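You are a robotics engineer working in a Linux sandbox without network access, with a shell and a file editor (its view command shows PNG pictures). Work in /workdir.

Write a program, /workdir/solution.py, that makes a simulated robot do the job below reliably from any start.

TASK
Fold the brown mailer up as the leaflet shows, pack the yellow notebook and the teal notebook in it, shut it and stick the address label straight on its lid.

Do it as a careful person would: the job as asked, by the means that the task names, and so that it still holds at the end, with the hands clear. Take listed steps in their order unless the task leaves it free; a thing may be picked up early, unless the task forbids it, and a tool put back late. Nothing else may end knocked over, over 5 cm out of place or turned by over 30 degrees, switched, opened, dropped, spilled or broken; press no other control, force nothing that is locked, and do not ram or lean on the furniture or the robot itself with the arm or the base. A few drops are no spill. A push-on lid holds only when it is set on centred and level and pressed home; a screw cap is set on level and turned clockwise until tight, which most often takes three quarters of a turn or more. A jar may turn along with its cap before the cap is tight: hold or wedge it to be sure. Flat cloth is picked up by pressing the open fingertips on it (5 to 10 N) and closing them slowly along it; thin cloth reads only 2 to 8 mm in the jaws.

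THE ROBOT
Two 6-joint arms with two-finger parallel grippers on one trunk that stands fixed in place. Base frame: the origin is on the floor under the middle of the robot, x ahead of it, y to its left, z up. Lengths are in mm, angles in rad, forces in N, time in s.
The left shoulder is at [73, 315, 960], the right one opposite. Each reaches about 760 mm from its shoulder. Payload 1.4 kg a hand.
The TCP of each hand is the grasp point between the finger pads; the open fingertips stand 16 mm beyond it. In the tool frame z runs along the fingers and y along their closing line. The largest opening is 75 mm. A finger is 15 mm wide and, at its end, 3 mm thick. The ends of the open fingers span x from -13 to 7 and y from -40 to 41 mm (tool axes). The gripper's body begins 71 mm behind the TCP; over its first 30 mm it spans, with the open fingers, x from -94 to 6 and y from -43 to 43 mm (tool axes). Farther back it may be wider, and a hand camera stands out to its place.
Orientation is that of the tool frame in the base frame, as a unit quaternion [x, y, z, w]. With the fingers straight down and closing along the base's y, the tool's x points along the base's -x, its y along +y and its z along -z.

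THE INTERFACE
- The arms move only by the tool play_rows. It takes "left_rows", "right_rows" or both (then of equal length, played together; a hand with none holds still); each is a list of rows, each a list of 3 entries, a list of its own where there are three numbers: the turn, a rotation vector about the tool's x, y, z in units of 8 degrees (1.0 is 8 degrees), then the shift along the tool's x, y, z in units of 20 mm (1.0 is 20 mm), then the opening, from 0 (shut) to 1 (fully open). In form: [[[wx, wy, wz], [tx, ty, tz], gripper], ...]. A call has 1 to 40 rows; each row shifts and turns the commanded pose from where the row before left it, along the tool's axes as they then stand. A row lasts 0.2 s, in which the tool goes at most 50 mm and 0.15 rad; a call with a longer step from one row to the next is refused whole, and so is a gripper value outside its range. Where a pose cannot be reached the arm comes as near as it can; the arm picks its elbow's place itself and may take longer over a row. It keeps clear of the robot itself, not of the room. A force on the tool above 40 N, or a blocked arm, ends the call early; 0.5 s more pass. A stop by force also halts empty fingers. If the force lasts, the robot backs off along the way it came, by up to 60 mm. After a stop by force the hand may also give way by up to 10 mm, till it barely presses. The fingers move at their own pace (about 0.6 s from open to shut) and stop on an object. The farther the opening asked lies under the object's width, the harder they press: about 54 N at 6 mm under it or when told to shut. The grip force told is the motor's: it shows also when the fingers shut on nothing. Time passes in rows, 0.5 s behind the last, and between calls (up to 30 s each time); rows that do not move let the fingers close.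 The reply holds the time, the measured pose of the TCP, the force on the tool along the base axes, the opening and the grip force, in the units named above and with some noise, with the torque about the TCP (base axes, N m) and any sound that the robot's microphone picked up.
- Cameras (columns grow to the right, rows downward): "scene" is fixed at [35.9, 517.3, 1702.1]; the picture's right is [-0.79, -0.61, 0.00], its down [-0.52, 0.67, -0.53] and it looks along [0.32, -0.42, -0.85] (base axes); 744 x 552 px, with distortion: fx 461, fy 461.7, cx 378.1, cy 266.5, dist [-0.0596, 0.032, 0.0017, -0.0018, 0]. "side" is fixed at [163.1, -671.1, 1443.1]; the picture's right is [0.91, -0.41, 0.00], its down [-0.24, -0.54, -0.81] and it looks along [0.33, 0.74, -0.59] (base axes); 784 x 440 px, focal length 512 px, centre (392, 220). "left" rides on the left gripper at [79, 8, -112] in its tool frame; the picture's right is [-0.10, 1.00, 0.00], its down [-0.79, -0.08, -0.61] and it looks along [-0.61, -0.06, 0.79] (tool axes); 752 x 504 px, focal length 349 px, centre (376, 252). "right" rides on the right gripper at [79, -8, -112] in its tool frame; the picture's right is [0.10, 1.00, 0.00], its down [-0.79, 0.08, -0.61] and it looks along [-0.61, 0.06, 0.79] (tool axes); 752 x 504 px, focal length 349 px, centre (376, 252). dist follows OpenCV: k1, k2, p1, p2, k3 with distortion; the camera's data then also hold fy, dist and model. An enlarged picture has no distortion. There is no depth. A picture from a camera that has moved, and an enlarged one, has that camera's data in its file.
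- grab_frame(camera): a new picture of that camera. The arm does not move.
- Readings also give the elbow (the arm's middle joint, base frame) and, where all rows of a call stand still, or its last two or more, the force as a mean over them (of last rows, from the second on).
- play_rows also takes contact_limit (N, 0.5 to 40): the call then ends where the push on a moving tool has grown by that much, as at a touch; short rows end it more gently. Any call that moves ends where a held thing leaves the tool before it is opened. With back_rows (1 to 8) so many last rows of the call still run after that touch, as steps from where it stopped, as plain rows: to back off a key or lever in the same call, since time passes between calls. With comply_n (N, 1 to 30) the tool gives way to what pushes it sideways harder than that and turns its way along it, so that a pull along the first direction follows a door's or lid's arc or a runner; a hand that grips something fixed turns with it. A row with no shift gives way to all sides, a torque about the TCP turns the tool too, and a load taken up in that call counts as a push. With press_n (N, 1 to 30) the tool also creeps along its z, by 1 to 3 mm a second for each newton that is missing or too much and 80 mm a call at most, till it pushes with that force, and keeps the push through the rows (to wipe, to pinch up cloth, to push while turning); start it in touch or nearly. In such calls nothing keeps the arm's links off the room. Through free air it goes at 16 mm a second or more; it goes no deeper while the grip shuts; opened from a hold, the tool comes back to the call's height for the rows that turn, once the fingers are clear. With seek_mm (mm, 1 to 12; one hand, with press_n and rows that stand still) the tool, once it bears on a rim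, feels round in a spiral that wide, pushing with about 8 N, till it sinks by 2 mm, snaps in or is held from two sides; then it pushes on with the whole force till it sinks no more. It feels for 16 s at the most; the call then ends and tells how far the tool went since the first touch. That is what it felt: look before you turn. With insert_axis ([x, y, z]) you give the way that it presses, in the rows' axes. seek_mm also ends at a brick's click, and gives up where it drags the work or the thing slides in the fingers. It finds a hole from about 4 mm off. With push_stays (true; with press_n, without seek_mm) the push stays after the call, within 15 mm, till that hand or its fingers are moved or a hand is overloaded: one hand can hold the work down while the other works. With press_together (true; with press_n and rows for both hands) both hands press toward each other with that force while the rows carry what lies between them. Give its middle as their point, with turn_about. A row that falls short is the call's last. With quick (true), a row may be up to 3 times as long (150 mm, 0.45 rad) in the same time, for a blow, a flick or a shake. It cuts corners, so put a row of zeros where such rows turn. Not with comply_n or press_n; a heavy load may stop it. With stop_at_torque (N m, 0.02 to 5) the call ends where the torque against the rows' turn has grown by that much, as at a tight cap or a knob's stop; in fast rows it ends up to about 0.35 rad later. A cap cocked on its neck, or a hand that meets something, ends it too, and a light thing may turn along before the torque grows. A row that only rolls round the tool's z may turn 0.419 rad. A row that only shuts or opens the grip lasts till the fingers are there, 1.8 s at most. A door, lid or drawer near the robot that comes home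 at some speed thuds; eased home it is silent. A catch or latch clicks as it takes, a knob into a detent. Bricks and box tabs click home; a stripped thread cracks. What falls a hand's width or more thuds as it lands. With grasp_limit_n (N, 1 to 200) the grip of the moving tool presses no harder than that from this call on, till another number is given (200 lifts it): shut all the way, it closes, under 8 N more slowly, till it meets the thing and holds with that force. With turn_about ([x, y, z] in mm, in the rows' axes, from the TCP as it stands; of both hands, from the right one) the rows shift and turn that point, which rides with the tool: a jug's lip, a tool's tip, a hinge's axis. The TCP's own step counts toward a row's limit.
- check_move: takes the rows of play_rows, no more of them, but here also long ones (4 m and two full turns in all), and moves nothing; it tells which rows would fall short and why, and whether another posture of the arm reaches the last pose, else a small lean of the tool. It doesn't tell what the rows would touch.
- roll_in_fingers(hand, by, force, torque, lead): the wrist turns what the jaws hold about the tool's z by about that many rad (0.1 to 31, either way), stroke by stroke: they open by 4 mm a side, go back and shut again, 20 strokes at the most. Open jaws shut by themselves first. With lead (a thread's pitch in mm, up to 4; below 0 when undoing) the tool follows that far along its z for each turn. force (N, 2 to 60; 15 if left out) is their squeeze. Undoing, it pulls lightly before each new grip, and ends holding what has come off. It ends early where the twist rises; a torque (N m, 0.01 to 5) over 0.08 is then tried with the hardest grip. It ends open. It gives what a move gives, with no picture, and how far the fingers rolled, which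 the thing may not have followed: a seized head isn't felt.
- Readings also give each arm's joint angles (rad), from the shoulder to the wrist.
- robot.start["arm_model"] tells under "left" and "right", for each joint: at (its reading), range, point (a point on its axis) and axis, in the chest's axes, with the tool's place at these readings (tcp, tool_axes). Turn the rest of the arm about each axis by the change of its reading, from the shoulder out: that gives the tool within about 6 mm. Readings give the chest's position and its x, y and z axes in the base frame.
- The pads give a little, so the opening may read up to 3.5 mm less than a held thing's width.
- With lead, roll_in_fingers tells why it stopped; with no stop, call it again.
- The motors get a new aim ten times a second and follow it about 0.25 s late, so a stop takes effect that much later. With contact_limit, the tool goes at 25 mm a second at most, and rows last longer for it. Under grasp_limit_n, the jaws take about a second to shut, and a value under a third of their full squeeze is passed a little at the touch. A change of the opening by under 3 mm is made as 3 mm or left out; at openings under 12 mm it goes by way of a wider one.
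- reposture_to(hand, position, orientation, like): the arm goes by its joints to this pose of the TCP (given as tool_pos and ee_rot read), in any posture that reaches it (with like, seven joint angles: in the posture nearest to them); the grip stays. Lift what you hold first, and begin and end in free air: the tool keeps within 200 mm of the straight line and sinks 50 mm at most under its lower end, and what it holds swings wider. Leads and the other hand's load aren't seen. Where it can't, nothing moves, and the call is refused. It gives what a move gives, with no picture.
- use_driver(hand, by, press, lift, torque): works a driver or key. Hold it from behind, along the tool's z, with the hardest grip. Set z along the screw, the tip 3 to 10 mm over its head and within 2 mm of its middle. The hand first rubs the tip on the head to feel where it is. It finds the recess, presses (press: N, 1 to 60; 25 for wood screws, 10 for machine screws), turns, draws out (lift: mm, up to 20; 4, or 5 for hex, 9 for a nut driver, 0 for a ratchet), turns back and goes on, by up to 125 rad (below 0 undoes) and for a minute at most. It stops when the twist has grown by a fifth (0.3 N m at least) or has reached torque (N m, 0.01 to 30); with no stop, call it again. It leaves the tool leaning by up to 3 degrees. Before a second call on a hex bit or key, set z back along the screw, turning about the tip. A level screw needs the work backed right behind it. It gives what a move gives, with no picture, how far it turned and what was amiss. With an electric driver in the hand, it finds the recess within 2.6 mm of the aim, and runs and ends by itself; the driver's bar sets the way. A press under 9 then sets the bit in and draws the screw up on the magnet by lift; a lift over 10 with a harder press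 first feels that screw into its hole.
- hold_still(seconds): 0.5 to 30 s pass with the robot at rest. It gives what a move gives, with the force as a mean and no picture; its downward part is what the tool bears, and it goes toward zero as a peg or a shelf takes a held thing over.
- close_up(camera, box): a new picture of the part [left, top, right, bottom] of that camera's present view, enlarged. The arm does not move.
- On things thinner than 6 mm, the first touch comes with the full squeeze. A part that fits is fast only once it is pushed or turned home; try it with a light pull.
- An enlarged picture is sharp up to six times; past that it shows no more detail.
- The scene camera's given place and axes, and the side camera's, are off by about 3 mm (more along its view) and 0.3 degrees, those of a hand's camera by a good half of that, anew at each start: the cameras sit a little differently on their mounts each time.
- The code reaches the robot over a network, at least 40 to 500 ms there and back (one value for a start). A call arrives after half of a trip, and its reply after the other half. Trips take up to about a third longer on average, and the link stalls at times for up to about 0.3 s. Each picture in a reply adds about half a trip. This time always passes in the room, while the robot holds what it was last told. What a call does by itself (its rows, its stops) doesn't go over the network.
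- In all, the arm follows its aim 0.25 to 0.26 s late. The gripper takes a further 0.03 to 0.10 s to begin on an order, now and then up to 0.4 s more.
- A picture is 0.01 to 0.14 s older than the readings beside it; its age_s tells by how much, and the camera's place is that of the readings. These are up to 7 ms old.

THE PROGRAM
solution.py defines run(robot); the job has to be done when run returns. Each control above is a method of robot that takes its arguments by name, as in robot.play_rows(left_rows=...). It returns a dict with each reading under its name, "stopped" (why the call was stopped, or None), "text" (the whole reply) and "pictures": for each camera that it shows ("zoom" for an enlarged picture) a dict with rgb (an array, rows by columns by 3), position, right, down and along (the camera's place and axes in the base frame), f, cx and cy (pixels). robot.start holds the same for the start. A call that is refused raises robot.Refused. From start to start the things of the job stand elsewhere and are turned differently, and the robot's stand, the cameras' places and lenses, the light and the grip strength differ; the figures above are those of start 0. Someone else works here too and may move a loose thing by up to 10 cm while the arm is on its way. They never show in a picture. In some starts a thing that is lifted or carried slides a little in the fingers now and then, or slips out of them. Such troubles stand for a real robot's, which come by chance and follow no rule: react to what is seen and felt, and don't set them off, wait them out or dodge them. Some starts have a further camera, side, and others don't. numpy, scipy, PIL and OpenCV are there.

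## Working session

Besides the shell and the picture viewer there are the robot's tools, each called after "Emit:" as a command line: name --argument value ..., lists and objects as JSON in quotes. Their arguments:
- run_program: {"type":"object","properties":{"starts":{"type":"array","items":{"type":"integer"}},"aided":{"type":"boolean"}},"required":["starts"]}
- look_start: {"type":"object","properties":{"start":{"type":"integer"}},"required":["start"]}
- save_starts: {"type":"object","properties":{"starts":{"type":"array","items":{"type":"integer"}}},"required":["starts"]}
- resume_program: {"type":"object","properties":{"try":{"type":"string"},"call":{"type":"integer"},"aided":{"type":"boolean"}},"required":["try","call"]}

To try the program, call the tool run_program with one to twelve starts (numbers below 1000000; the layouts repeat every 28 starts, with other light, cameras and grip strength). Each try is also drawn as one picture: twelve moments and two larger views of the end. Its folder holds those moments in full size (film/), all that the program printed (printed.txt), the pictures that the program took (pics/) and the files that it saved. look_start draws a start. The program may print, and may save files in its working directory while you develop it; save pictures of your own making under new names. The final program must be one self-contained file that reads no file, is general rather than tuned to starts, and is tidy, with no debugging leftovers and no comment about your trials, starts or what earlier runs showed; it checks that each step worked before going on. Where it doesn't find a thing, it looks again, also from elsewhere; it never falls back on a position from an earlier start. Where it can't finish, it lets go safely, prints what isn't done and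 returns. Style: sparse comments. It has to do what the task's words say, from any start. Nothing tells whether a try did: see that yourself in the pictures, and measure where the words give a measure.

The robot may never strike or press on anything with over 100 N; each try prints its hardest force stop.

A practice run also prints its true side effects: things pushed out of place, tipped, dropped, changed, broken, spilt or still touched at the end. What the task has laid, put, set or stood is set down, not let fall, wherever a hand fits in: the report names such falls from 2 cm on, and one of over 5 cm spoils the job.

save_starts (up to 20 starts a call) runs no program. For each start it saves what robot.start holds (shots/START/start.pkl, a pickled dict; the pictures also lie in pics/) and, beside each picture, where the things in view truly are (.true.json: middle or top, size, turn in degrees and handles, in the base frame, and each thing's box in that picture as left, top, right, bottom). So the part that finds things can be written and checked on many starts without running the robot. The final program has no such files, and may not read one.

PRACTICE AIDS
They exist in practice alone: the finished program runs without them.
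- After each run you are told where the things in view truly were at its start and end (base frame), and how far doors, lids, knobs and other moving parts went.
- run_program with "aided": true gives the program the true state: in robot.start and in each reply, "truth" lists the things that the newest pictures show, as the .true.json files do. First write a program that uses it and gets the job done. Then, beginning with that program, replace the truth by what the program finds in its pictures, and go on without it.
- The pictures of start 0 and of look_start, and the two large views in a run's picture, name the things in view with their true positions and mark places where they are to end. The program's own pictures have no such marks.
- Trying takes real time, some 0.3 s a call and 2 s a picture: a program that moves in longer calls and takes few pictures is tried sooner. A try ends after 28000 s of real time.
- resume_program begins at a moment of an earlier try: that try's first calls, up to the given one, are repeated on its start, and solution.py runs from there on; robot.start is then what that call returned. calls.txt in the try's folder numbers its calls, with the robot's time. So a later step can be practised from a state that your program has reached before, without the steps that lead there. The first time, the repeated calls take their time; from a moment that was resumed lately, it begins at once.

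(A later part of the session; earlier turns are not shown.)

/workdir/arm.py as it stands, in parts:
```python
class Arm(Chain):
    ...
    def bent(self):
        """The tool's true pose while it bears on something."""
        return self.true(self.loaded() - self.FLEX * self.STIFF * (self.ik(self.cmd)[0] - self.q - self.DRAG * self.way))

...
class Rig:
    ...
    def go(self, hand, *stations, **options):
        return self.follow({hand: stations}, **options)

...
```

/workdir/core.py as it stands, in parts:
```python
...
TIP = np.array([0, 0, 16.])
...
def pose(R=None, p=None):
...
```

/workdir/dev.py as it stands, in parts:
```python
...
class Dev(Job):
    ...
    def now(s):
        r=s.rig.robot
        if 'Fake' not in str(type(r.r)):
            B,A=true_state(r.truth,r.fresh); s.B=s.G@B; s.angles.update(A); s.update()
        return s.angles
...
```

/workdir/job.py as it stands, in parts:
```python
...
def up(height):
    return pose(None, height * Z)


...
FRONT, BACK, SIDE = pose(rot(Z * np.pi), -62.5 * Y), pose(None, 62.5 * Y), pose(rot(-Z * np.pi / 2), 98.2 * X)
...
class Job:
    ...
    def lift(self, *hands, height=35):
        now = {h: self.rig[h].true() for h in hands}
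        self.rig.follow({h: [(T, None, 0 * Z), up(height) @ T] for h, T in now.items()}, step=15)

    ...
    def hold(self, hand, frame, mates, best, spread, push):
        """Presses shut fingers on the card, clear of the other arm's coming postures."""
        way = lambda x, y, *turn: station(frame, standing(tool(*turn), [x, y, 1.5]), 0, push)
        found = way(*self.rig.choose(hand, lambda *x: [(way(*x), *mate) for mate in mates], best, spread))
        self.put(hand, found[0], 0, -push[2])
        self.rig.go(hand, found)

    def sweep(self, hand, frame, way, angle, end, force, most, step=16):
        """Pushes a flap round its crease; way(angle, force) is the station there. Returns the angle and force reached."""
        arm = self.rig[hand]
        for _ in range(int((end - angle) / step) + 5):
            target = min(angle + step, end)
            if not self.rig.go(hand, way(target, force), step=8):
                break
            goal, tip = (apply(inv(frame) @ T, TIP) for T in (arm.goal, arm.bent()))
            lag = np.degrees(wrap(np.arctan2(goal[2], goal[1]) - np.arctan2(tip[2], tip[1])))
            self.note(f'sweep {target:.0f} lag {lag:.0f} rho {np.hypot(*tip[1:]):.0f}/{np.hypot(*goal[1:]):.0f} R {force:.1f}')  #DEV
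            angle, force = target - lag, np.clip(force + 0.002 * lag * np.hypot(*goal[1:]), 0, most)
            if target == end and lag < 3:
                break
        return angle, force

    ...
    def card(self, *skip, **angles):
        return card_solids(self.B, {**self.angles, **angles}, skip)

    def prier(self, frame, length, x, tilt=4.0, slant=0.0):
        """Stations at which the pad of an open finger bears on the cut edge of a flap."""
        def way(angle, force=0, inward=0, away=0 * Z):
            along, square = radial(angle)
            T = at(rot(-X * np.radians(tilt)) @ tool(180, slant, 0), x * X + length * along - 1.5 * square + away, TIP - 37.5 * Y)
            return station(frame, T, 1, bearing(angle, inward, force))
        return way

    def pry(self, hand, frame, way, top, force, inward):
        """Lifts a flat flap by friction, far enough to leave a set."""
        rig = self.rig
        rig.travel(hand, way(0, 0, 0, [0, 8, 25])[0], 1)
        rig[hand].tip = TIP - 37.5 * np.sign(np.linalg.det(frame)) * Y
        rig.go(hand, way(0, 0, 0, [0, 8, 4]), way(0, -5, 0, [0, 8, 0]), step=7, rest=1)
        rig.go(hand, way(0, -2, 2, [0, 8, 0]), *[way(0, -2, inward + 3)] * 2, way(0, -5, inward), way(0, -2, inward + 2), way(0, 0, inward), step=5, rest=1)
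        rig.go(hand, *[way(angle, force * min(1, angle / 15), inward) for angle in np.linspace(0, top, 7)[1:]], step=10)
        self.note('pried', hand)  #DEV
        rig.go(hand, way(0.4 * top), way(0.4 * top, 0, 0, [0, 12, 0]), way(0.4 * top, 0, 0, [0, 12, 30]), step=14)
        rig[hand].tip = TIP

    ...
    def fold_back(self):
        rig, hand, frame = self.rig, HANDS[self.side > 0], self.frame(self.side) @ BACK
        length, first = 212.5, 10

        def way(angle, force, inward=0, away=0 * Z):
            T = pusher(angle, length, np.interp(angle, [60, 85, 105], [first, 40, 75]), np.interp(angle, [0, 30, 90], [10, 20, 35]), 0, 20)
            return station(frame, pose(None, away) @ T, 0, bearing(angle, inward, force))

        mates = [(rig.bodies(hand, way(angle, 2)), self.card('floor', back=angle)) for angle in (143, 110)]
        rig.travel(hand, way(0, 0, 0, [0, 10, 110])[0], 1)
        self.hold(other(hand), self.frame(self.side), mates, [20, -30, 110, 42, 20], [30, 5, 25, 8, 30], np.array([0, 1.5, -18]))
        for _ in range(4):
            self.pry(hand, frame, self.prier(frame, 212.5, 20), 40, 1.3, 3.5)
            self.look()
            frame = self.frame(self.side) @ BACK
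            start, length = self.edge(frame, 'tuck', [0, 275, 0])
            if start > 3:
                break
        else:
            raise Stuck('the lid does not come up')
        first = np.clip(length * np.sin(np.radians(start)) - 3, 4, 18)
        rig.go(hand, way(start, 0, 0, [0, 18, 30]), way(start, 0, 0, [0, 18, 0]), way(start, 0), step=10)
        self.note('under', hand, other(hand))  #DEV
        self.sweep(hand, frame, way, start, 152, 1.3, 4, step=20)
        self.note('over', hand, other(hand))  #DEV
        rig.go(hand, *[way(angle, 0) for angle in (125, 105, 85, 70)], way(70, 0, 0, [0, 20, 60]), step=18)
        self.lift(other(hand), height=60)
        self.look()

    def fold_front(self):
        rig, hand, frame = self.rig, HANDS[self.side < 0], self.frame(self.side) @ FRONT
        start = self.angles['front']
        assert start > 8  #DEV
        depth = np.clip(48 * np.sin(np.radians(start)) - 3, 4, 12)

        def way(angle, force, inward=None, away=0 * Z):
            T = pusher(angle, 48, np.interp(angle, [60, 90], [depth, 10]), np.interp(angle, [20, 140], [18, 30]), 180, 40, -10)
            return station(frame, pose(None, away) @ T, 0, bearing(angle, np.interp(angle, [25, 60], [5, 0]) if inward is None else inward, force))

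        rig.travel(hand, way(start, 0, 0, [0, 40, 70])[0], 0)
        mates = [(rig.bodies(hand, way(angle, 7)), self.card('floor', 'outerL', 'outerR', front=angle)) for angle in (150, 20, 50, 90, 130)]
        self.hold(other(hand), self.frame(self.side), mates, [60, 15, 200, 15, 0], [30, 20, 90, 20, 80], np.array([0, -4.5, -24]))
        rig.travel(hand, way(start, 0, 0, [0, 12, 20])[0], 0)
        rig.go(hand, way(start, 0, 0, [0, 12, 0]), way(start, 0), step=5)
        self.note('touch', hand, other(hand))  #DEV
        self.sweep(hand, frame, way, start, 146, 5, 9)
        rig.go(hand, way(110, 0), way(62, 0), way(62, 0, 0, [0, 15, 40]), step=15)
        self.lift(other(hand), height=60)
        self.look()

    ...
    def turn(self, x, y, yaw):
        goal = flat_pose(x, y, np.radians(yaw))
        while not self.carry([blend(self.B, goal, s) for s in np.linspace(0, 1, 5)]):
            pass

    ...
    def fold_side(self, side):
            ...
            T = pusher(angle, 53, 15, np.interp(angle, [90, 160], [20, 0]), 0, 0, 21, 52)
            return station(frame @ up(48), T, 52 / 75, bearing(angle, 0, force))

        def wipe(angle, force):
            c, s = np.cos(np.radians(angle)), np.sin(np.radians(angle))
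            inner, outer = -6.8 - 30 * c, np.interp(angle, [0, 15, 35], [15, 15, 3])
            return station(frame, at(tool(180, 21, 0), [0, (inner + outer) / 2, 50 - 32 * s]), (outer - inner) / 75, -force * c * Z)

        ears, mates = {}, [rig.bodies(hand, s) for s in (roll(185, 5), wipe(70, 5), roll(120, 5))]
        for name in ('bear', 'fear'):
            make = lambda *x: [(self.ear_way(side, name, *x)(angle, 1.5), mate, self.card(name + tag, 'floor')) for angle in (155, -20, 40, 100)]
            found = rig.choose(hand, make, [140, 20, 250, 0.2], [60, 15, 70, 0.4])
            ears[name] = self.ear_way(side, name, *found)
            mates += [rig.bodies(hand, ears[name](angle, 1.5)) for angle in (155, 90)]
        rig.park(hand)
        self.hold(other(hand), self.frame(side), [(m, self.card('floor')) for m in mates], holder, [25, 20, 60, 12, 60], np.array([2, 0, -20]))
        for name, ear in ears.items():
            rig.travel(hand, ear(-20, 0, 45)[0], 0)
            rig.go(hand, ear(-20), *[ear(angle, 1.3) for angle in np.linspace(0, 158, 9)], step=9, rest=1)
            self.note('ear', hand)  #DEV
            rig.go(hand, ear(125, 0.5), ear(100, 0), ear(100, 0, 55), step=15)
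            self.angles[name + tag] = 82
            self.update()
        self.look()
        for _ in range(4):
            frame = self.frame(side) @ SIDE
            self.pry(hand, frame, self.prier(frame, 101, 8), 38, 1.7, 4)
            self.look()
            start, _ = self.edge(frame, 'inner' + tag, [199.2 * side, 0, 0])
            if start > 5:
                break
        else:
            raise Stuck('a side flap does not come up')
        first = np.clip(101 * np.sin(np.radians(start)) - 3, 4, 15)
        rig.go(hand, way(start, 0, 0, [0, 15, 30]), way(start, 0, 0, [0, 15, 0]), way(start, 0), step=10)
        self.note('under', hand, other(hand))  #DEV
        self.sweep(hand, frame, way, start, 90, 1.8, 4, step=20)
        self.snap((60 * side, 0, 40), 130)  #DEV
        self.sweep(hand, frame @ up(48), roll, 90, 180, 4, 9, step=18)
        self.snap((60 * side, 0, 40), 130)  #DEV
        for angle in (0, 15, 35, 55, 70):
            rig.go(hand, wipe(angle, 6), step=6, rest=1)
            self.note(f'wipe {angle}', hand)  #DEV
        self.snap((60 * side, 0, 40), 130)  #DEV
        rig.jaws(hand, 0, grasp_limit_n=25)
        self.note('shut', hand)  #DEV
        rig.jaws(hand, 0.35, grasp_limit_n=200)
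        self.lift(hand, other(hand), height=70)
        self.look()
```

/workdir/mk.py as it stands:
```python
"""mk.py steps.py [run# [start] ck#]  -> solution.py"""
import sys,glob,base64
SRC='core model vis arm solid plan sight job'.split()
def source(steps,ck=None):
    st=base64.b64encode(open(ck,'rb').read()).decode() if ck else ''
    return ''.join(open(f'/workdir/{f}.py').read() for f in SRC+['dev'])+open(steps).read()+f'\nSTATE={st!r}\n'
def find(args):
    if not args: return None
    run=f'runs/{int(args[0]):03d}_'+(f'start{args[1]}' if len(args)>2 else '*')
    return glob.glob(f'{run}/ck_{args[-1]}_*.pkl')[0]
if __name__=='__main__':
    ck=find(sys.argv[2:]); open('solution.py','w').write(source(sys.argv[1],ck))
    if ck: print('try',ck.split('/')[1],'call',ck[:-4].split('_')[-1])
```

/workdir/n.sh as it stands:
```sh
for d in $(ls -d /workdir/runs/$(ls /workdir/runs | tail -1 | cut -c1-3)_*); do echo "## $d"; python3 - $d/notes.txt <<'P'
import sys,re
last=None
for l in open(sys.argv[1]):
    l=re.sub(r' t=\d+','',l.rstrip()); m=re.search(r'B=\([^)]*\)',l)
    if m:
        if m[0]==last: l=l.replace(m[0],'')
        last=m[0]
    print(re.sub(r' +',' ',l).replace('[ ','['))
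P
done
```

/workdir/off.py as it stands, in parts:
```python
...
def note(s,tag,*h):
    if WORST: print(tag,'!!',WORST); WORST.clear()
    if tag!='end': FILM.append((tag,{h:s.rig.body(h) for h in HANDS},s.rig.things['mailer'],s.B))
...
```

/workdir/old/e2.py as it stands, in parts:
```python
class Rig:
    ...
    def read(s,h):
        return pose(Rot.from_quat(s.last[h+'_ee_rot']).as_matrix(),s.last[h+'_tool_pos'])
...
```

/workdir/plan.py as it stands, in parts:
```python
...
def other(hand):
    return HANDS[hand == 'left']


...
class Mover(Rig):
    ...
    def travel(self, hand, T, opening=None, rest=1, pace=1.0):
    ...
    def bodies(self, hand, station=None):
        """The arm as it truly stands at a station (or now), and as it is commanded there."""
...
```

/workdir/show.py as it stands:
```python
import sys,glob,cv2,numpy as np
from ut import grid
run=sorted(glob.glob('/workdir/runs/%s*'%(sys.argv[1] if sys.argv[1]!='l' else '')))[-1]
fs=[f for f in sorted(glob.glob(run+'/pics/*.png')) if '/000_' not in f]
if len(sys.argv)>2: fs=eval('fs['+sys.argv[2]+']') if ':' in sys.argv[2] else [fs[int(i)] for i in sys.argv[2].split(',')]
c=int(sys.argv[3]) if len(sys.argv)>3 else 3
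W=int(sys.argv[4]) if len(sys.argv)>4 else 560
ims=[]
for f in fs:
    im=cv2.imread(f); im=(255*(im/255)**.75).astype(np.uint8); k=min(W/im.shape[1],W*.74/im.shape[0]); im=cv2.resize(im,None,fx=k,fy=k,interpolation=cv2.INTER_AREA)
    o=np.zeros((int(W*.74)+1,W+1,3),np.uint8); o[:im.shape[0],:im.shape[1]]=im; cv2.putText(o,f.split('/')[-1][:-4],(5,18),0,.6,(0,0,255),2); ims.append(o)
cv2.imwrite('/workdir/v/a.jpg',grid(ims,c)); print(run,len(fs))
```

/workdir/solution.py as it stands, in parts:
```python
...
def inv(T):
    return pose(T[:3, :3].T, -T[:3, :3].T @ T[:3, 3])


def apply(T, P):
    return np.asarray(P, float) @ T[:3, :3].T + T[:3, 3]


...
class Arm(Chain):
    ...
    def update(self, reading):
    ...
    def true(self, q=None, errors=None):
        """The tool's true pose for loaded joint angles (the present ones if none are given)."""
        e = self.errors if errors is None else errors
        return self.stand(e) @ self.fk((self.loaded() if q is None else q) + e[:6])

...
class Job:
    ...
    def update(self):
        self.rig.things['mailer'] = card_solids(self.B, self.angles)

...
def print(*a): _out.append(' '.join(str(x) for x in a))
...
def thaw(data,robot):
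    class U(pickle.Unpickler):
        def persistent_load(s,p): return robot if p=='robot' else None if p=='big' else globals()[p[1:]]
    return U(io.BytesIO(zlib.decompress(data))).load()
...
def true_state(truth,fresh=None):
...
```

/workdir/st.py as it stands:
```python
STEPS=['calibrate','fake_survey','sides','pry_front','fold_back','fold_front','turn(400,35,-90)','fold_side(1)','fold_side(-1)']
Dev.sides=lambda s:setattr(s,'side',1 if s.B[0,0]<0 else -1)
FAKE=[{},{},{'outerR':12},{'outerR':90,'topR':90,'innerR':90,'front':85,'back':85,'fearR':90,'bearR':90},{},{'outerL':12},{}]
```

Emit:
resume_program --try "043_start19" --call 127 --aided true

```text
start 19: the program ran to its end; ended at 533 s after 135 calls; force stops 0; side effects: none; picture: runs/045_start19/film.png
truly, at the start (base frame, mm): brown mailer middle [400.0, 119.0, 761.0], turned 163.0 degrees; yellow notebook middle [401.0, 386.0, 815.0], turned 180.0 degrees; brown mailer inside top [399.0, 116.0, 763.0], turned 163.0 degrees; teal notebook middle [405.0, 330.0, 815.0], turned 180.0 degrees; address label middle [278.0, -277.0, 835.0], turned -113.0 degrees; brown mailer right front ear middle [309.0, 237.0, 761.0], turned to -0.0 degrees (shut 90.0, open 0.0); brown mailer right lid wing middle [249.0, -16.0, 761.0], turned to 0.0 degrees (shut 90.0, open 0.0); brown mailer right back ear middle [258.0, 74.0, 761.0], turned to 0.0 degrees (shut 90.0, open 0.0); brown mailer right outer wall middle [283.0, 156.0, 761.0], turned to 0.0 degrees (shut 90.0, open 0.0); brown mailer lid middle [349.0, -44.0, 761.0], turned to -0.0 degrees (shut 90.0, open 0.0); brown mailer right wall top middle [257.0, 164.0, 761.0], turned to 0.0 degrees (shut 90.0, open 0.0); brown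 mailer right inner wall middle [232.0, 172.0, 761.0], turned to 0.0 degrees (shut 90.0, open 0.0); brown mailer back wall middle [374.0, 37.0, 761.0], turned to -0.0 degrees (shut 90.0, open 0.0); brown mailer front wall middle [426.0, 202.0, 761.0], turned to 0.0 degrees (shut 90.0, open 0.0); sample holder middle [403.0, 358.0, 776.0], turned -85.0 degrees; brown mailer tuck flap middle [325.0, -122.0, 761.0], turned to -0.0 degrees (shut 90.0, open 0.0)
truly, at the end (base frame, mm): brown mailer middle [403.0, 73.0, 761.0], turned -95.0 degrees; yellow notebook middle [402.0, 384.0, 815.0], turned -73.0 degrees; brown mailer inside top [407.0, 72.0, 763.0], turned -95.0 degrees; teal notebook middle [406.0, 328.0, 815.0], turned -88.0 degrees; address label middle [278.0, -277.0, 835.0], turned -113.0 degrees; brown mailer left front ear middle [362.0, 172.0, 794.0], turned to 87.1 degrees (shut 90.0, open 0.0); brown mailer right inner wall middle [395.0, -36.0, 834.0], turned to 16.4 degrees (shut 90.0, open 0.0); brown mailer left back ear middle [462.0, 166.0, 795.0], turned to 84.7 degrees (shut 90.0, open 0.0); brown mailer right back ear middle [447.0, -27.0, 795.0], turned to 88.1 degrees (shut 90.0, open 0.0); brown mailer right wall top middle [394.0, -45.0, 809.0], turned to 27.6 degrees (shut 90.0, open 0.0); brown mailer right front ear middle [347.0, -19.0, 794.0], turned to 88.8 degrees (shut 90.0, open 0.0); brown mailer back wall middle [478.0, 67.0, 782.0], turned to 57.8 degrees (shut 90.0, open 0.0); brown mailer right outer wall middle [395.0, -35.0, 784.0], turned to 66.1 degrees (shut 90.0, open 0.0); brown mailer left outer wall middle [413.0, 194.0, 766.0], turned to 9.7 degrees (shut 90.0, open 0.0); brown mailer front wall middle [330.0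, 78.0, 783.0], turned to 62.8 degrees (shut 90.0, open 0.0); brown mailer left wall top middle [415.0, 221.0, 770.0], turned to 1.0 degrees (shut 90.0, open 0.0)
truly, parts that move: brown mailer right front ear turns from 90 (shut) to 0 (open) degrees: -0 at the start, -2.2 to 159.8 on the way, 88.8 at the end; brown mailer right lid wing turns from 90 (shut) to 0 (open) degrees: 0 at the start, 0 to 0 on the way, -0 at the end; brown mailer right back ear turns from 90 (shut) to 0 (open) degrees: 0 at the start, -5.5 to 160.8 on the way, 88.1 at the end; brown mailer right outer wall turns from 90 (shut) to 0 (open) degrees: 0 at the start, 0 to 114.9 on the way, 66.1 at the end; brown mailer lid turns from 90 (shut) to 0 (open) degrees: -0 at the start, -1.7 to 14.7 on the way, -1 at the end; brown mailer right wall top turns from 90 (shut) to 0 (open) degrees: 0 at the start, -0.4 to 57.2 on the way, 27.6 at the end; brown mailer right inner wall turns from 90 (shut) to 0 (open) degrees: 0 at the start, -0.5 to 37 on the way, 16.4 at the end; brown mailer back wall turns from 90 (shut) to 0 (open) degrees: -0 at the start, -0 to 137.5 on the way, 57.8 at the end
```

```bash
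cd /workdir && sh n.sh; python show.py l : 4 420
```

```text
## /workdir/runs/045_start19
== turn(400,35,-90)
fit left [53.1 -6.9 0.8 19. ] 3.0
fit right [-7.1 10.1 0.6 16.8] -62.2
fit left [-9.1 0.4 24. 13.8] 20.0
gripped #131 B=(403.0,109.6,159.1) back=67 front=85 bearL=-1 |l e=[-1. 3.4 0.3] F=[-0. -1.1 -0.6] w=3
fit left [0. 0. 0. 12.] 20.0
gripped #140 B=(406.8,51.6,-117.8) lid=-1 back=61 front=84 |l e=[-0.5 1.2 -2.6] F=[0.5 -0.7 1.3] w=3
done 58s #147 B=(400.6,35.0,-90.7) front=72
== fold_side(1)
fit right [170.6 24.8 211.5 0.1] 20.0
fit right [148.8 8.8 232.7 0.3] 20.0
fit left [-45. -10. 20. 22. 270.] 19.9
ear #152 B=(401.2,35.0,-90.4) bearR=161 |r e=[0.4 5.1 1. ] F=[-0.4 0.4 -0.7] w=0
ear #155 fearR=160 bearR=83 front=65 |r e=[2.2 -5.2 -0.1] F=[-0.4 -0.6 0.5] w=0
pried #162 B=(401.2,35.0,-90.2) fearR=83 |r e=[-22.4 4.5 -0.4] F=[0.3 -0.2 1.8] w=75
pried #169 |r e=[-22.6 5.4 2.4] F=[-0.3 -0.1 -0. ] w=75
pried #176 outerR=26 topR=12 innerR=11 |r e=[-2.5 -1.2 -0.8] F=[-3.5 0.2 0.3] w=75
under #180 outerR=8 topR=1 innerR=1 |r e=[1.5 0.1 -0.6] F=[-0.3 -0. -0.3] w=0 |l e=[-2.9 -5.7 -4.4] F=[0.6 0. -18.7] w=0
sweep 29 lag -1 rho 95/93 R 1.8 #181 outerR=25 topR=7 innerR=6
sweep 50 lag 0 rho 92/89 R 1.6 #182 outerR=42 topR=10 innerR=8
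sweep 70 lag -2 rho 90/89 R 1.7 #183 outerR=66 topR=8 innerR=7
sweep 90 lag -1 rho 84/81 R 1.4 #184 fearR=88 bearR=87 outerR=86
sweep 108 lag -16 rho 33/34 R 4.0 #187 fearR=109 bearR=106 outerR=98
sweep 142 lag -15 rho 28/22 R 2.9 #188 fearR=120 bearR=116 outerR=101 topR=25 innerR=13
sweep 175 lag 16 rho 24/10 R 2.2 #189 fearR=129 bearR=129 outerR=103 topR=41 innerR=20 back=63
sweep 177 lag 21 rho 24/10 R 2.6 #190 fearR=130 bearR=130 innerR=21
sweep 174 lag 10 rho 24/11 R 3.0 #191 
sweep 180 lag 28 rho 24/10 R 3.2 #192 fearR=131 bearR=131 innerR=23
sweep 170 lag -7 rho 23/12 R 3.7 #193 
sweep 180 lag 27 rho 24/10 R 3.6 #194 back=64
sweep 171 lag -5 rho 25/11 R 4.1 #195 fearR=132 innerR=24
sweep 180 lag 23 rho 24/10 R 4.0 #196 bearR=133 innerR=26
wipe 0 #199 fearR=134 bearR=134 outerR=104 topR=40 innerR=29 |r e=[-7.8 3.1 7.4] F=[1.4 0.3 -7.5] w=52
wipe 15 #200 fearR=135 bearR=135 topR=37 innerR=33 back=65 front=66 |r e=[-8.3 3.1 13.5] F=[0.6 1.5 -11. ] w=52
wipe 35 #201 fearR=137 bearR=137 topR=36 innerR=37 |r e=[-12.8 3.8 22. ] F=[0.7 2.5 -13.2] w=34
wipe 55 #202 fearR=148 bearR=148 outerR=108 topR=46 innerR=27 front=65 |r e=[-16.1 5.7 27.9] F=[-0.1 3. -14.4] w=27
wipe 70 #203 B=(401.4,34.8,-90.2) fearR=150 bearR=150 outerR=109 topR=48 innerR=25 back=62 front=63 |r e=[-18.5 5.1 30.2] F=[-0.4 3.5 -14.8] w=20
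shut #206 fearR=154 bearR=154 outerR=114 topR=57 innerR=15 back=56 front=57 |r e=[-15.6 6.6 28.4] F=[-0.3 2.8 -13.3] w=0
done 137s #211 B=(406.4,71.6,-94.3) fearR=89 bearR=88 outerR=66 topR=28 innerR=16 back=54
== fold_side(-1)
fit left [161.4 34.8 255.4 0.2] 20.0
fit left [148.5 18.8 306.6 0.2] 20.0
fit right [-20. 9.5 18.3 16.5 251.4] 17.2
ear #217 B=(406.6,71.8,-94.2) back=58 bearL=164 |l e=[-0.7 2.6 -1.2] F=[0.3 0.7 -0.3] w=0
ear #220 B=(406.8,71.7,-94.6) front=63 fearL=168 bearL=85 |l e=[-1.1 -3.7 -3. ] F=[0.3 -0.9 1. ] w=0
pried #227 fearL=87 |l e=[23. 0.9 -2.7] F=[0. -0. 1.8] w=75
pried #234 B=(406.8,72.6,-94.6) outerL=28 topL=12 innerL=11 |l e=[5. 0.2 -2. ] F=[3.8 -0. -0.1] w=75
under #238 outerL=10 topL=1 innerL=1 |l e=[-8.6 3.2 18. ] F=[3.1 1.2 -8.6] w=0 |r e=[4.2 -1.9 -3.3] F=[-2. 0. -21.1] w=0
sweep 31 lag -3 rho 87/91 R 1.8 #239 
sweep 53 lag -4 rho 85/88 R 1.3 #240 
sweep 77 lag -2 rho 85/86 R 0.7 #241 
sweep 90 lag -1 rho 79/81 R 0.3 #242 B=(406.8,72.6,-94.7)
sweep 108 lag -34 rho 29/34 R 4.0 #245 
sweep 160 lag -20 rho 12/16 R 1.7 #246 
sweep 180 lag -27 rho 10/10 R 1.0 #247 
wipe 0 #250 |l e=[-3.7 -15.6 -12.8] F=[0.1 -0. 0.1] w=52
wipe 15 #251 |l e=[-4.3 -18.8 -16.8] F=[0.1 -0.1 0.3] w=52
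wipe 35 #252 |l e=[-3.6 -15.7 -14.7] F=[-0. -0.1 0.7] w=35
wipe 55 #253 |l e=[-1.3 -13. -10.7] F=[0.1 -0.3 1. ] w=27
wipe 70 #254 |l e=[0.9 -6.6 -5.8] F=[0.2 -0.1 1.1] w=20
shut #257 fearL=94 |l e=[-0.7 -5.3 -5.6] F=[0.3 -0.6 1.8] w=2
done 117s #262 fearL=87
/workdir/runs/045_start19 34
```

```bash
cd /workdir && ls runs/045_start19/pics | tr '\n' ' '; python show.py l 4,5,12,13,14,15,16,17 4 480
```

```text
170_zoom.json 170_zoom.png 171_zoom.json 171_zoom.png 180_zoom.json 180_zoom.png 181_zoom.json 181_zoom.png 194_zoom.json 194_zoom.png 195_zoom.json 195_zoom.png 202_zoom.json 202_zoom.png 203_zoom.json 203_zoom.png 210_zoom.json 210_zoom.png 211_zoom.json 211_zoom.png 218_zoom.json 218_zoom.png 219_zoom.json 219_zoom.png 225_zoom.json 225_zoom.png 226_zoom.json 226_zoom.png 238_zoom.json 238_zoom.png 239_zoom.json 239_zoom.png 245_zoom.json 245_zoom.png 246_zoom.json 246_zoom.png 250_zoom.json 250_zoom.png 251_zoom.json 251_zoom.png 265_zoom.json 265_zoom.png 266_zoom.json 266_zoom.png 273_zoom.json 273_zoom.png 274_zoom.json 274_zoom.png 280_zoom.json 280_zoom.png 281_zoom.json 281_zoom.png 288_zoom.json 288_zoom.png 289_zoom.json 289_zoom.png 293_zoom.json 293_zoom.png 294_zoom.json 294_zoom.png 300_zoom.json 300_zoom.png 301_zoom.json 301_zoom.png 305_zoom.json 305_zoom.png 306_zoom.json 306_zoom.png /workdir/runs/045_start19 8
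```

View /workdir/v/a.jpg

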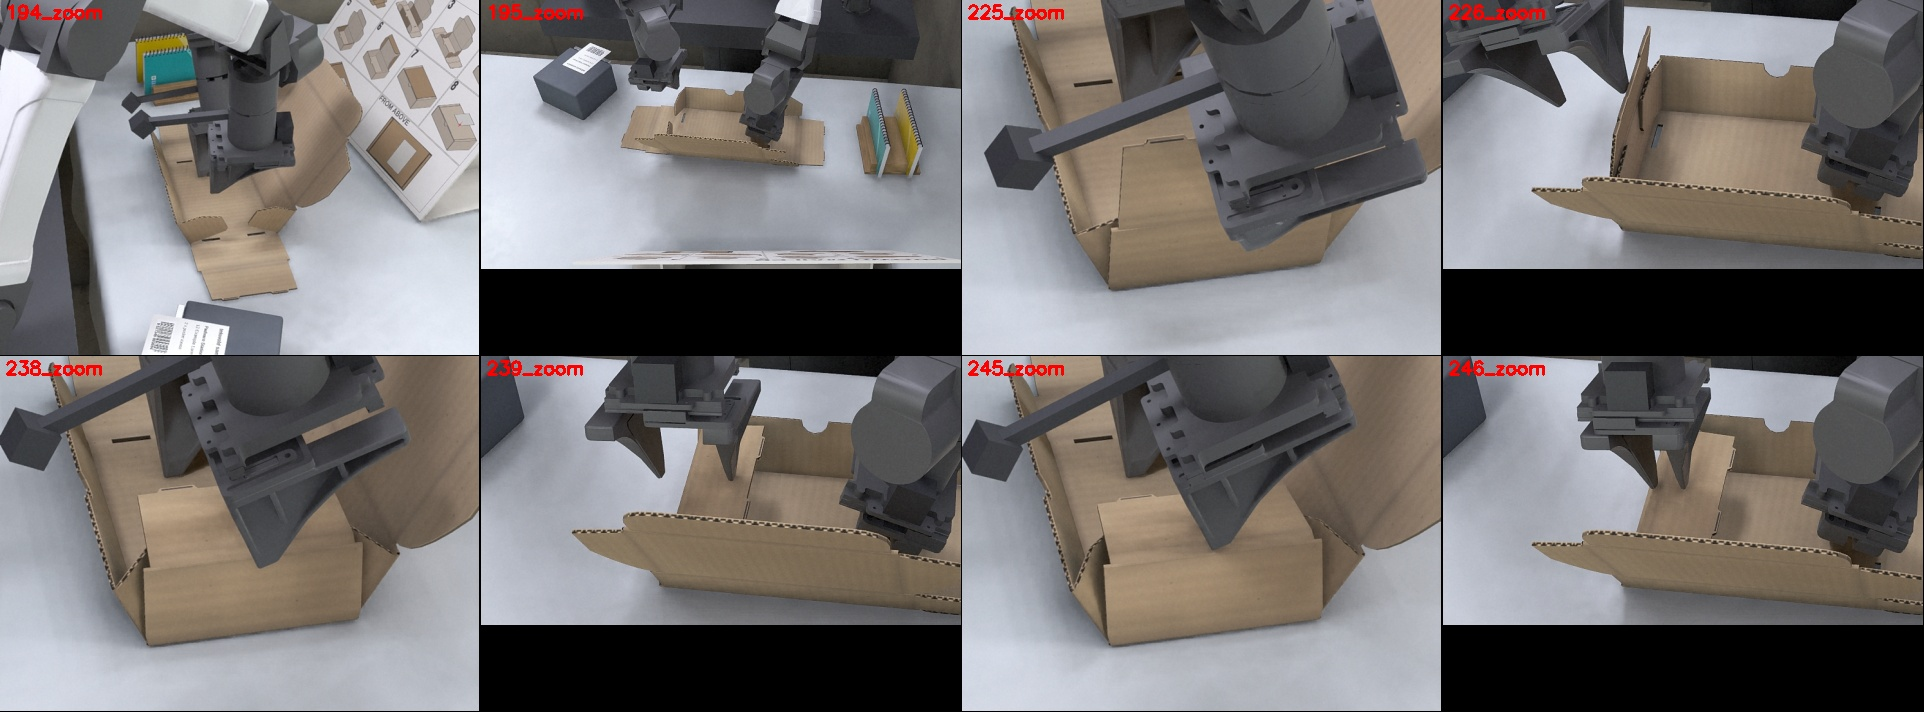

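```bash
cd /workdir
cat > lg.py <<'E'
"""lg.py run# a b hand [tipy]: per call tip position in the blank frame"""
import sys,glob,pickle,numpy as np
sys.argv,args=sys.argv[:1],sys.argv[1:]
from off import *
d=sorted(glob.glob(f'runs/{args[0]}*'))[-1]; L=pickle.load(open(d+'/log.pkl','rb'))
ck=sorted(glob.glob(d+'/ck_*.pkl'),key=lambda f:int(f[:-4].split('_')[-1]))[-1]
job,n,truth,done=thaw(open(ck,'rb').read(),None); n0=int(open(d+'/solution.py').read().count('zzzz'))
import re,base64
st=re.search(r"STATE='(.*)'",open(d+'/solution.py').read())[1]
n0=thaw(base64.b64decode(st),None)[1] if st else 0
a=job.rig[args[3]]; tip=np.array([0,float(args[4]) if len(args)>4 else 0,16]); T={}; old={}
for i,(name,k,r) in enumerate(L):
    for t in r.get('truth',[]): T[t['name']]=t
    if a.hand+'_joint angles' in r: a.update(r)
    if int(args[1])<=i+n0<=int(args[2]) and name=='play_rows':
        B,A=true_state({**truth,**T},{t['name'] for t in r.get('truth',[])}); B=job.G@B
        print(i+n0,len(k.get(a.hand+'_rows',[])),apply(inv(B)@a.true(),tip),'F',a.force@B[:3,:3],'w',a.width,{k:round(v) for k,v in A.items() if abs(v-old.get(k,v))>.9}); old=A
E
python lg.py 045 158 180 right -37.5
```

```text
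159 10 [206.3 -11.   22.7] F [ 0.5 -1.8  0.5] w 75.0 {}
160 6 [206.8  -9.1  -0.1] F [ 1.5 -3.7  7.1] w 75.0 {}
161 15 [197.7  -8.9  -0.1] F [ 4.  -0.5  0.9] w 75.0 {}
162 12 [155.9  -3.7  57.4] F [ 0.2  0.1 -2.2] w 75.0 {}
163 8 [208.2  -9.2  54.5] F [-0.3 -0.4 -1.7] w 75.0 {}
166 18 [206.9  -5.5  23.4] F [-1.6  6.3  0.1] w 75.0 {}
167 6 [207.3  -6.9  -0.6] F [ 0.  -0.3  6.9] w 74.9 {}
168 15 [198.   -8.1  -0.3] F [3.3 1.5 1. ] w 75.0 {}
169 12 [155.7  -2.3  60.2] F [-1.9  7.4 -1.6] w 75.0 {}
170 8 [208.   -7.9  55.3] F [-0.9 -0.6 -0.6] w 75.0 {}
173 13 [207.9  -9.4  24.1] F [ 0.  -2.7 -0.3] w 75.0 {}
174 6 [208.3  -7.4  -0.9] F [-0.7 -0.4  6.9] w 74.9 {}
175 15 [197.4  -8.8  -0.4] F [3.9 1.7 0.1] w 75.0 {}
176 12 [176.2  -9.2  59.5] F [ 5.  -1.9 -1.4] w 75.0 {'outerR': 26, 'topR': 12, 'innerR': 11}
177 8 [208.9  -7.8  53.9] F [-0.4 -1.  -2.1] w 75.0 {'outerR': 8, 'topR': 1, 'innerR': 1}
180 11 [233.8   0.3  -7.7] F [ 2.4 -3.4  1.1] w 0.0 {}
```

```bash
cd /workdir && cp st.py st_main.py && cat > st.py <<'E'
STEPS=['turn(400,35,-90)','exp']
def exp(s):
    rig=s.rig; hand='right'
    s.hold('left',s.frame(1),[(rig.bodies('right'),s.card('floor'))],[-25,-10,20,22,270],[5,5,5,5,5],np.array([3,0,-22]))
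    for rep,x in enumerate((8,-8,0,15)):
      for name,N,tilt,down,step in (('A',4,4,2,10),('B',6.5,4,4,10),('C',4,-4,4,10),('D',6.5,11,4,10),('E',4,4,5,3),('F',6.5,-4,5,10)):
        frame=s.frame(1)@SIDE; way=s.prier(frame,101,x,tilt)
        if rep==0 and name=='A': rig.travel(hand,way(0,0,0,[0,8,25])[0],1)
        rig[hand].tip=TIP-37.5*Y
        rig.go(hand,way(0,0,0,[0,8,12]),way(0,0,0,[0,8,4]),way(0,-5,0,[0,8,0]),step=7,rest=1)
        if name=='A': rig.go(hand, way(0, -2, 2, [0, 8, 0]), *[way(0, -2, N + 3)] * 2, way(0, -5, N), way(0, -2, N + 2), way(0, 0, N), step=5, rest=1)
        else: rig.go(hand,way(0,-down,3,[0,8,0]),way(0,-down,N+2),way(0,-down,N+2),way(0,-down,N),way(0,0,N),step=5,rest=1)
        p0=apply(inv(frame)@rig[hand].bent(),rig[hand].tip)
        rig.go(hand,*[way(a,1.7*min(1,a/15),N) for a in (6,12)],step=step,rest=1)
        p1=apply(inv(frame)@rig[hand].bent(),rig[hand].tip); A=dict(s.now()); 
        rig.go(hand,way(12,0,0),way(12,0,0,[0,12,0]),step=10,rest=1); A2=dict(s.now())
        print(name,x,p0,p1,round(A['outerR'],1),round(A['innerR'],1),'rest',round(A2['outerR'],1),s.B[:2,3])
        if A2['outerR']>.4: rig.go(hand,way(0,0,0,[0,10,30]),way(0,0,0,[0,-15,30]),way(0,-3,0,[0,-15,3]),way(0,0,0,[0,-15,30]),way(0,0,0,[0,10,30]),step=14)
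Dev.exp=exp
E
python off.py st.py 45 7 2>&1 | tail -3; python mk.py st.py 45 7
```

```text
F 15 [ 15.  101.   -1.5] [15.  99.1 19.5] 0.0 0.0 rest 0.0 [400.6  35. ]
end !! {'right table': -5.5}
== exp 4.1s cpu, t=546
try 045_start19 call 147
```

Emit:
resume_program --try "045_start19" --call 147 --aided true

```text
start 19: the program ran to its end; ended at 598 s after 117 calls; force stops 0; side effects: sampler is still touched; picture: runs/046_start19/film.png
truly, at the start (base frame, mm): brown mailer middle [400.0, 119.0, 761.0], turned 163.0 degrees; yellow notebook middle [401.0, 386.0, 815.0], turned 180.0 degrees; brown mailer inside top [399.0, 116.0, 763.0], turned 163.0 degrees; teal notebook middle [405.0, 330.0, 815.0], turned 180.0 degrees; address label middle [278.0, -277.0, 835.0], turned -113.0 degrees; brown mailer right front ear middle [309.0, 237.0, 761.0], turned to -0.0 degrees (shut 90.0, open 0.0); brown mailer right lid wing middle [249.0, -16.0, 761.0], turned to 0.0 degrees (shut 90.0, open 0.0); brown mailer right back ear middle [258.0, 74.0, 761.0], turned to 0.0 degrees (shut 90.0, open 0.0); brown mailer right outer wall middle [283.0, 156.0, 761.0], turned to 0.0 degrees (shut 90.0, open 0.0); brown mailer lid middle [349.0, -44.0, 761.0], turned to -0.0 degrees (shut 90.0, open 0.0); brown mailer right wall top middle [257.0, 164.0, 761.0], turned to 0.0 degrees (shut 90.0, open 0.0); brown mailer right inner wall middle [232.0, 172.0, 761.0], turned to 0.0 degrees (shut 90.0, open 0.0); brown mailer back wall middle [374.0, 37.0, 761.0], turned to -0.0 degrees (shut 90.0, open 0.0); brown mailer front wall middle [426.0, 202.0, 761.0], turned to 0.0 degrees (shut 90.0, open 0.0); sample holder middle [403.0, 358.0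, 776.0], turned -85.0 degrees; brown mailer tuck flap middle [325.0, -122.0, 761.0], turned to -0.0 degrees (shut 90.0, open 0.0)
truly, at the end (base frame, mm): brown mailer middle [397.0, 35.0, 761.0], turned -90.0 degrees; yellow notebook middle [401.0, 386.0, 815.0], turned 180.0 degrees; brown mailer inside top [401.0, 35.0, 763.0], turned -90.0 degrees; teal notebook middle [405.0, 330.0, 815.0], turned 180.0 degrees; address label middle [278.0, -277.0, 835.0], turned -113.0 degrees; brown mailer right inner wall middle [396.0, -142.0, 762.0], turned to 0.1 degrees (shut 90.0, open 0.0); brown mailer right wall top middle [396.0, -115.0, 762.0], turned to -0.1 degrees (shut 90.0, open 0.0); brown mailer right outer wall middle [397.0, -88.0, 762.0], turned to 0.0 degrees (shut 90.0, open 0.0); brown mailer front wall middle [327.0, 35.0, 784.0], turned to 72.1 degrees (shut 90.0, open 0.0); brown mailer right front ear middle [327.0, -87.0, 783.0], turned to -1.1 degrees (shut 90.0, open 0.0); brown mailer left outer wall middle [398.0, 157.0, 762.0], turned to 0.0 degrees (shut 90.0, open 0.0); brown mailer back wall middle [473.0, 34.0, 782.0], turned to 57.2 degrees (shut 90.0, open 0.0); brown mailer right back ear middle [472.0, -88.0, 780.0], turned to -1.0 degrees (shut 90.0, open 0.0); brown mailer left front ear middle [328.0, 157.0, 783.0], turned to -1.1 degrees (shut 90.0, open 0.0); brown mailer left wall top middle [398.0, 185.0, 762.0], turned to -0.0 degrees (shut 90.0, open 0.0); brown mailer left back ear middle [473.0, 157.0, 780.0], turned to -1.0 degrees (shut 90.0, open 0.0)
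truly, parts that move: brown mailer right front ear turns from 90 (shut) to 0 (open) degrees: -0 at the start, -1.3 to -0 on the way, -1.1 at the end; brown mailer right lid wing turns from 90 (shut) to 0 (open) degrees: 0 at the start, -0.3 to 0 on the way, -0.3 at the end; brown mailer right back ear turns from 90 (shut) to 0 (open) degrees: 0 at the start, -1.1 to 0 on the way, -1 at the end; brown mailer right outer wall turns from 90 (shut) to 0 (open) degrees: 0 at the start, 0 to 2.2 on the way, 0 at the end; brown mailer lid turns from 90 (shut) to 0 (open) degrees: -0 at the start, -1.1 to 1.1 on the way, -0.9 at the end; brown mailer right wall top turns from 90 (shut) to 0 (open) degrees: 0 at the start, -0.5 to 10.6 on the way, -0.1 at the end; brown mailer right inner wall turns from 90 (shut) to 0 (open) degrees: 0 at the start, -0.3 to 9.7 on the way, 0.1 at the end; brown mailer back wall turns from 90 (shut) to 0 (open) degrees: -0 at the start, -0 to 70.7 on the way, 57.2 at the end
```

```bash
cd /workdir && sh n.sh
```

```text
## /workdir/runs/046_start19
== exp
fit left [-25. -10. 20. 22. 270.] 20.0
A 8 [9.7 101.6 -0.6] [8.6 92.2 19.5] 0.6 -0.2 rest 0.6 [401.2 35. ]
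B 8 [8.7 102.2 0.2] [8.9 98.7 19.8] 2.1 9.4 rest 0.6 [401.2 35. ]
C 8 [2.9 82. 3.1] [0.6 75. 20.4] 0.0 0.1 rest 0.0 [401.2 35. ]
D 8 [7.1 101.5 0.3] [6.8 98.3 21. ] 2.1 9.7 rest 0.6 [401.2 35. ]
E 8 [7.7 102.2 0.7] [8.1 80.6 20.5] 0.6 -0.1 rest 0.6 [401.2 34.8]
F 8 [3.2 78.2 2.7] [-0.7 61.5 18.8] 0.0 0.0 rest 0.0 [401.2 34.8]
A -8 [-9.4 101. -0. ] [-9.6 98.5 20.6] 2.2 9.4 rest 0.6 [401.2 34.8]
B -8 [-7.9 101.4 -0.5] [-8.8 99.2 20.1] 2.1 9.6 rest 0.6 [401.2 34.8]
C -8 [-13.1 82.2 2.6] [-13.8 75. 18.5] 0.0 0.0 rest 0.0 [401.2 34.8]
D -8 [-9.8 102.3 0.3] [-9.8 98.8 20.2] 2.2 9.2 rest 0.6 [401.2 34.8]
E -8 [-9. 101.1 -0.1] [-9.2 98.4 19.7] 2.2 9.2 rest 0.6 [401.2 34.8]
F -8 [-14.7 76.7 3.2] [-18.3 60. 18.1] 0.0 0.1 rest 0.0 [401.2 34.6]
A 0 [-0.8 101.6 -0.4] [-1.1 99. 18.6] 2.2 8.2 rest 0.6 [401.2 34.6]
B 0 [0.9 102. -0.8] [-0. 98.6 19.2] 2.2 9.1 rest 0.6 [401.2 34.6]
C 0 [-4. 84.5 3.5] [-6.9 74.3 19.1] -0.0 -0.0 rest -0.0 [401.2 34.6]
D 0 [-0.6 102. 0. ] [-0.2 99.6 19.4] 2.2 9.1 rest 0.6 [401.2 34.6]
E 0 [0.7 101.2 -0.7] [0.3 99. 18.9] 2.2 8.6 rest 0.6 [401.2 34.6]
F 0 [-3.5 74.8 2.1] [-8.3 60.1 18.1] 0.0 0.0 rest 0.0 [401.2 34.6]
A 15 [13.6 101.4 0.2] [14.6 99.4 18.3] 2.2 8.4 rest 0.6 [401.2 34.6]
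B 15 [15.4 102.2 -0.2] [15. 99.4 19.3] 2.2 8.9 rest 0.6 [401.2 34.6]
C 15 [9.7 84.6 3.3] [8.8 76.4 18.6] 0.0 0.1 rest 0.0 [401.2 34.4]
D 15 [15.2 101.6 0.3] [14.8 98.3 20.1] 2.2 9.4 rest 0.6 [401.2 34.4]
E 15 [15.4 101. 0.4] [15.3 99.3 18. ] 2.2 8.0 rest 0.6 [401.2 34.2]
F 15 [8.8 74.5 3. ] [4.4 60.8 18.2] 0.0 0.1 rest 0.0 [401.2 34.6]
done 312s #264 B=(401.2,34.6,-90.1) back=57
```

```bash
cd /workdir
python - <<'E'
s=open('job.py').read()
s=s.replace("goal, tip = (apply(inv(frame) @ T, TIP) for T in","goal, tip = (apply(inv(frame) @ T, arm.tip) for T in")
s=s.replace("def prier(self, frame, length, x, tilt=4.0, slant=0.0):","def prier(self, frame, length, x, tilt=8.0, slant=0.0):")
s=s.replace("def pry(self, hand, frame, way, top, force, inward):","def pry(self, hand, frame, way, top, force):")
s=s.replace('''        rig.go(hand, way(0, -2, 2, [0, 8, 0]), *[way(0, -2, inward + 3)] * 2, way(0, -5, inward), way(0, -2, inward + 2), way(0, 0, inward), step=5, rest=1)
        rig.go(hand, *[way(angle, force * min(1, angle / 15), inward) for angle in np.linspace(0, top, 7)[1:]], step=10)
''','''        rig.go(hand, way(0, -4, 3, [0, 8, 0]), *[way(0, -4, 8)] * 2, way(0, -4, 6.5), way(0, 0, 6.5), step=5, rest=1)
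        rig.go(hand, *[way(angle, force * min(1, angle / 15), np.interp(angle, [10, 24], [6.5, 3])) for angle in np.linspace(0, top, 7)[1:]], step=10)
''')
s=s.replace("self.prier(frame, 212.5, 20), 40, 1.3, 3.5)","self.prier(frame, 212.5, 20), 40, 1.3)").replace("self.prier(frame, 101, 8), 38, 1.7, 4)","self.prier(frame, 101, 8), 40, 1.7)")
s=s.replace("np.interp(angle, [60, 85, 105], [first, 40, 75])","np.interp(angle, [60, 85, 105, 140], [first, 40, 75, 115])")
s=s.replace("np.array([0, 1.5, -18]))","np.array([0, 2, -21]))")
s=s.replace('''        self.sweep(hand, frame, way, start, 152, 1.3, 4, step=20)
        self.note('over', hand, other(hand))  #DEV
        rig.go(hand, *[way(angle, 0) for angle in (125, 105, 85, 70)], way(70, 0, 0, [0, 20, 60]), step=18)
        self.lift(other(hand), height=60)
''','''        angle, force = self.sweep(hand, frame, way, start, 140, 1.3, 4, step=20)
        T = rig[other(hand)].true()
        rig.go(other(hand), (T, 0, 0 * Z), up(12) @ T, pose(None, frame[:3, :3] @ [0, -70, 20]) @ T, pose(None, frame[:3, :3] @ [0, -135, 45]) @ T, step=20)
        self.sweep(hand, frame, way, angle, 171, force, 6, step=16)
        self.note('over', hand, other(hand))  #DEV
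        rig.go(hand, *[way(angle, 0) for angle in (150, 125, 105, 85)], way(85, 0, 0, [0, 30, 60]), step=18)
''')
s=s.replace("self.sweep(hand, frame, way, start, 146, 5, 9)\n        rig.go(hand, way(110, 0), way(62, 0), way(62, 0, 0, [0, 15, 40]), step=15)",
 "self.sweep(hand, frame, way, start, 174, 5, 10)\n        self.note('over', hand, other(hand))  #DEV\n        rig.go(hand, way(140, 0), way(110, 0), way(75, 0), way(75, 0, 0, [0, 15, 40]), step=15)")
s=s.replace("for angle in (150, 20, 50, 90, 130)]","for angle in (170, 20, 50, 90, 130)]")
s=s.replace('''        ears, mates = {}, [rig''','''        behind = {name: self.angles[name + tag] - 20 for name in ('bear', 'fear')}
        ears, mates = {}, [rig''')
s=s.replace("for angle in (155, -20, 40, 100)]","for angle in (155, behind[name], 40, 100)]")
s=s.replace('''            rig.travel(hand, ear(-20, 0, 45)[0], 0)
            rig.go(hand, ear(-20), *[ear(angle, 1.3) for angle in np.linspace(0, 158, 9)], step=9, rest=1)''','''            rig.travel(hand, ear(behind[name], 0, 45)[0], 0)
            rig.go(hand, ear(behind[name]), *[ear(angle, 1.3) for angle in np.linspace(behind[name] + 20, 158, 10)], step=9, rest=1)''')
s=s.replace('''        self.sweep(hand, frame @ up(48), roll, 90, 180, 4, 9, step=18)
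''','''        rig[hand].tip = TIP - 28.5 * side * Y
        self.sweep(hand, frame @ up(48), roll, 90, 180, 3, 7, step=18)
''')
s=s.replace('''        self.lift(hand, other(hand), height=70)
''','''        rig[hand].tip = TIP
        self.lift(hand, height=70)
        self.lift(other(hand), height=70)
''')
open('job.py','w').write(s)
E
cat > st.py <<'E'
STEPS=['calibrate','fake_survey','sides','pry_front','fold_back','fold_front','turn(400,35,-90)','fold_side(1)']
Dev.sides=lambda s:setattr(s,'side',1 if s.B[0,0]<0 else -1)
FAKE=[{'back':8,'lid':1},{'back':88,'bearR':-36,'bearL':-36},{'front':88,'fearR':-36,'fearL':-36},{},{},{},{'outerR':12},{'outerR':90,'topR':90,'innerR':90,'front':85,'back':85,'fearR':90,'bearR':90},{},{'outerL':12},{}]
E
python off.py st.py 43 4 2>&1 | tail -40
```

```text
fit left [ -0.2 -33.3  94.   50.    7. ] 12.6
under !! {'right feeder': 6.8}
sweep 156 lag 0 rho 95/95 R 1.3 !! {'left holder': -20.7, 'left slack': -6.2, 'cmd margin': -6.6}
== fold_back 2.7s cpu, t=181
fit right [ 87.4  14.  250.1  15.4  74.3] 6.9
    why [{'cmdmate': 8, 'card lid': 9, 'card wingR': 7}, {'card lid': 9, 'card wingR': 7}, {'card lid': 9, 'card wingR': 7}, {'card lid': 9, 'card wingR': 7}, {'cmdmate': 7, 'card lid': 9, 'card wingR': 7}]
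touch !! {'cmd margin': -4.6, 'left holder': -10.5, 'left slack': -4.2}
sweep 174 lag 0 rho 36/36 R 5.0 !! {'hands': 5.7}
== fold_front 2.4s cpu, t=217
fit left [54.1 -6.3 44.4 11.3] 7.1
    why [{'j6': 7}, {'j4': 7}, {}, {}, {}, {'card wingL': 12}, {'j6': 7}]
fit right [-35.7  24.8  50.   14.5] -19.3
    why [{'card tuck': -7}, {'reach': 2}, {}, {}, {}, {}, {'card lid': 4, 'card tuck': -19}]
gripped !! {'left slack': 7.5}
end !! {'left slack': 7.1}
== turn(400,35,-90) 6.4s cpu, t=241
fit right [135.   33.2 211.    0.1] 13.3
fit right [111.1  23.5 225.    0.4] 19.0
fit left [-40.9 -16.3  48.6  26.3 260.9] 20.0
== fold_side(1) 12.7s cpu, t=326
```

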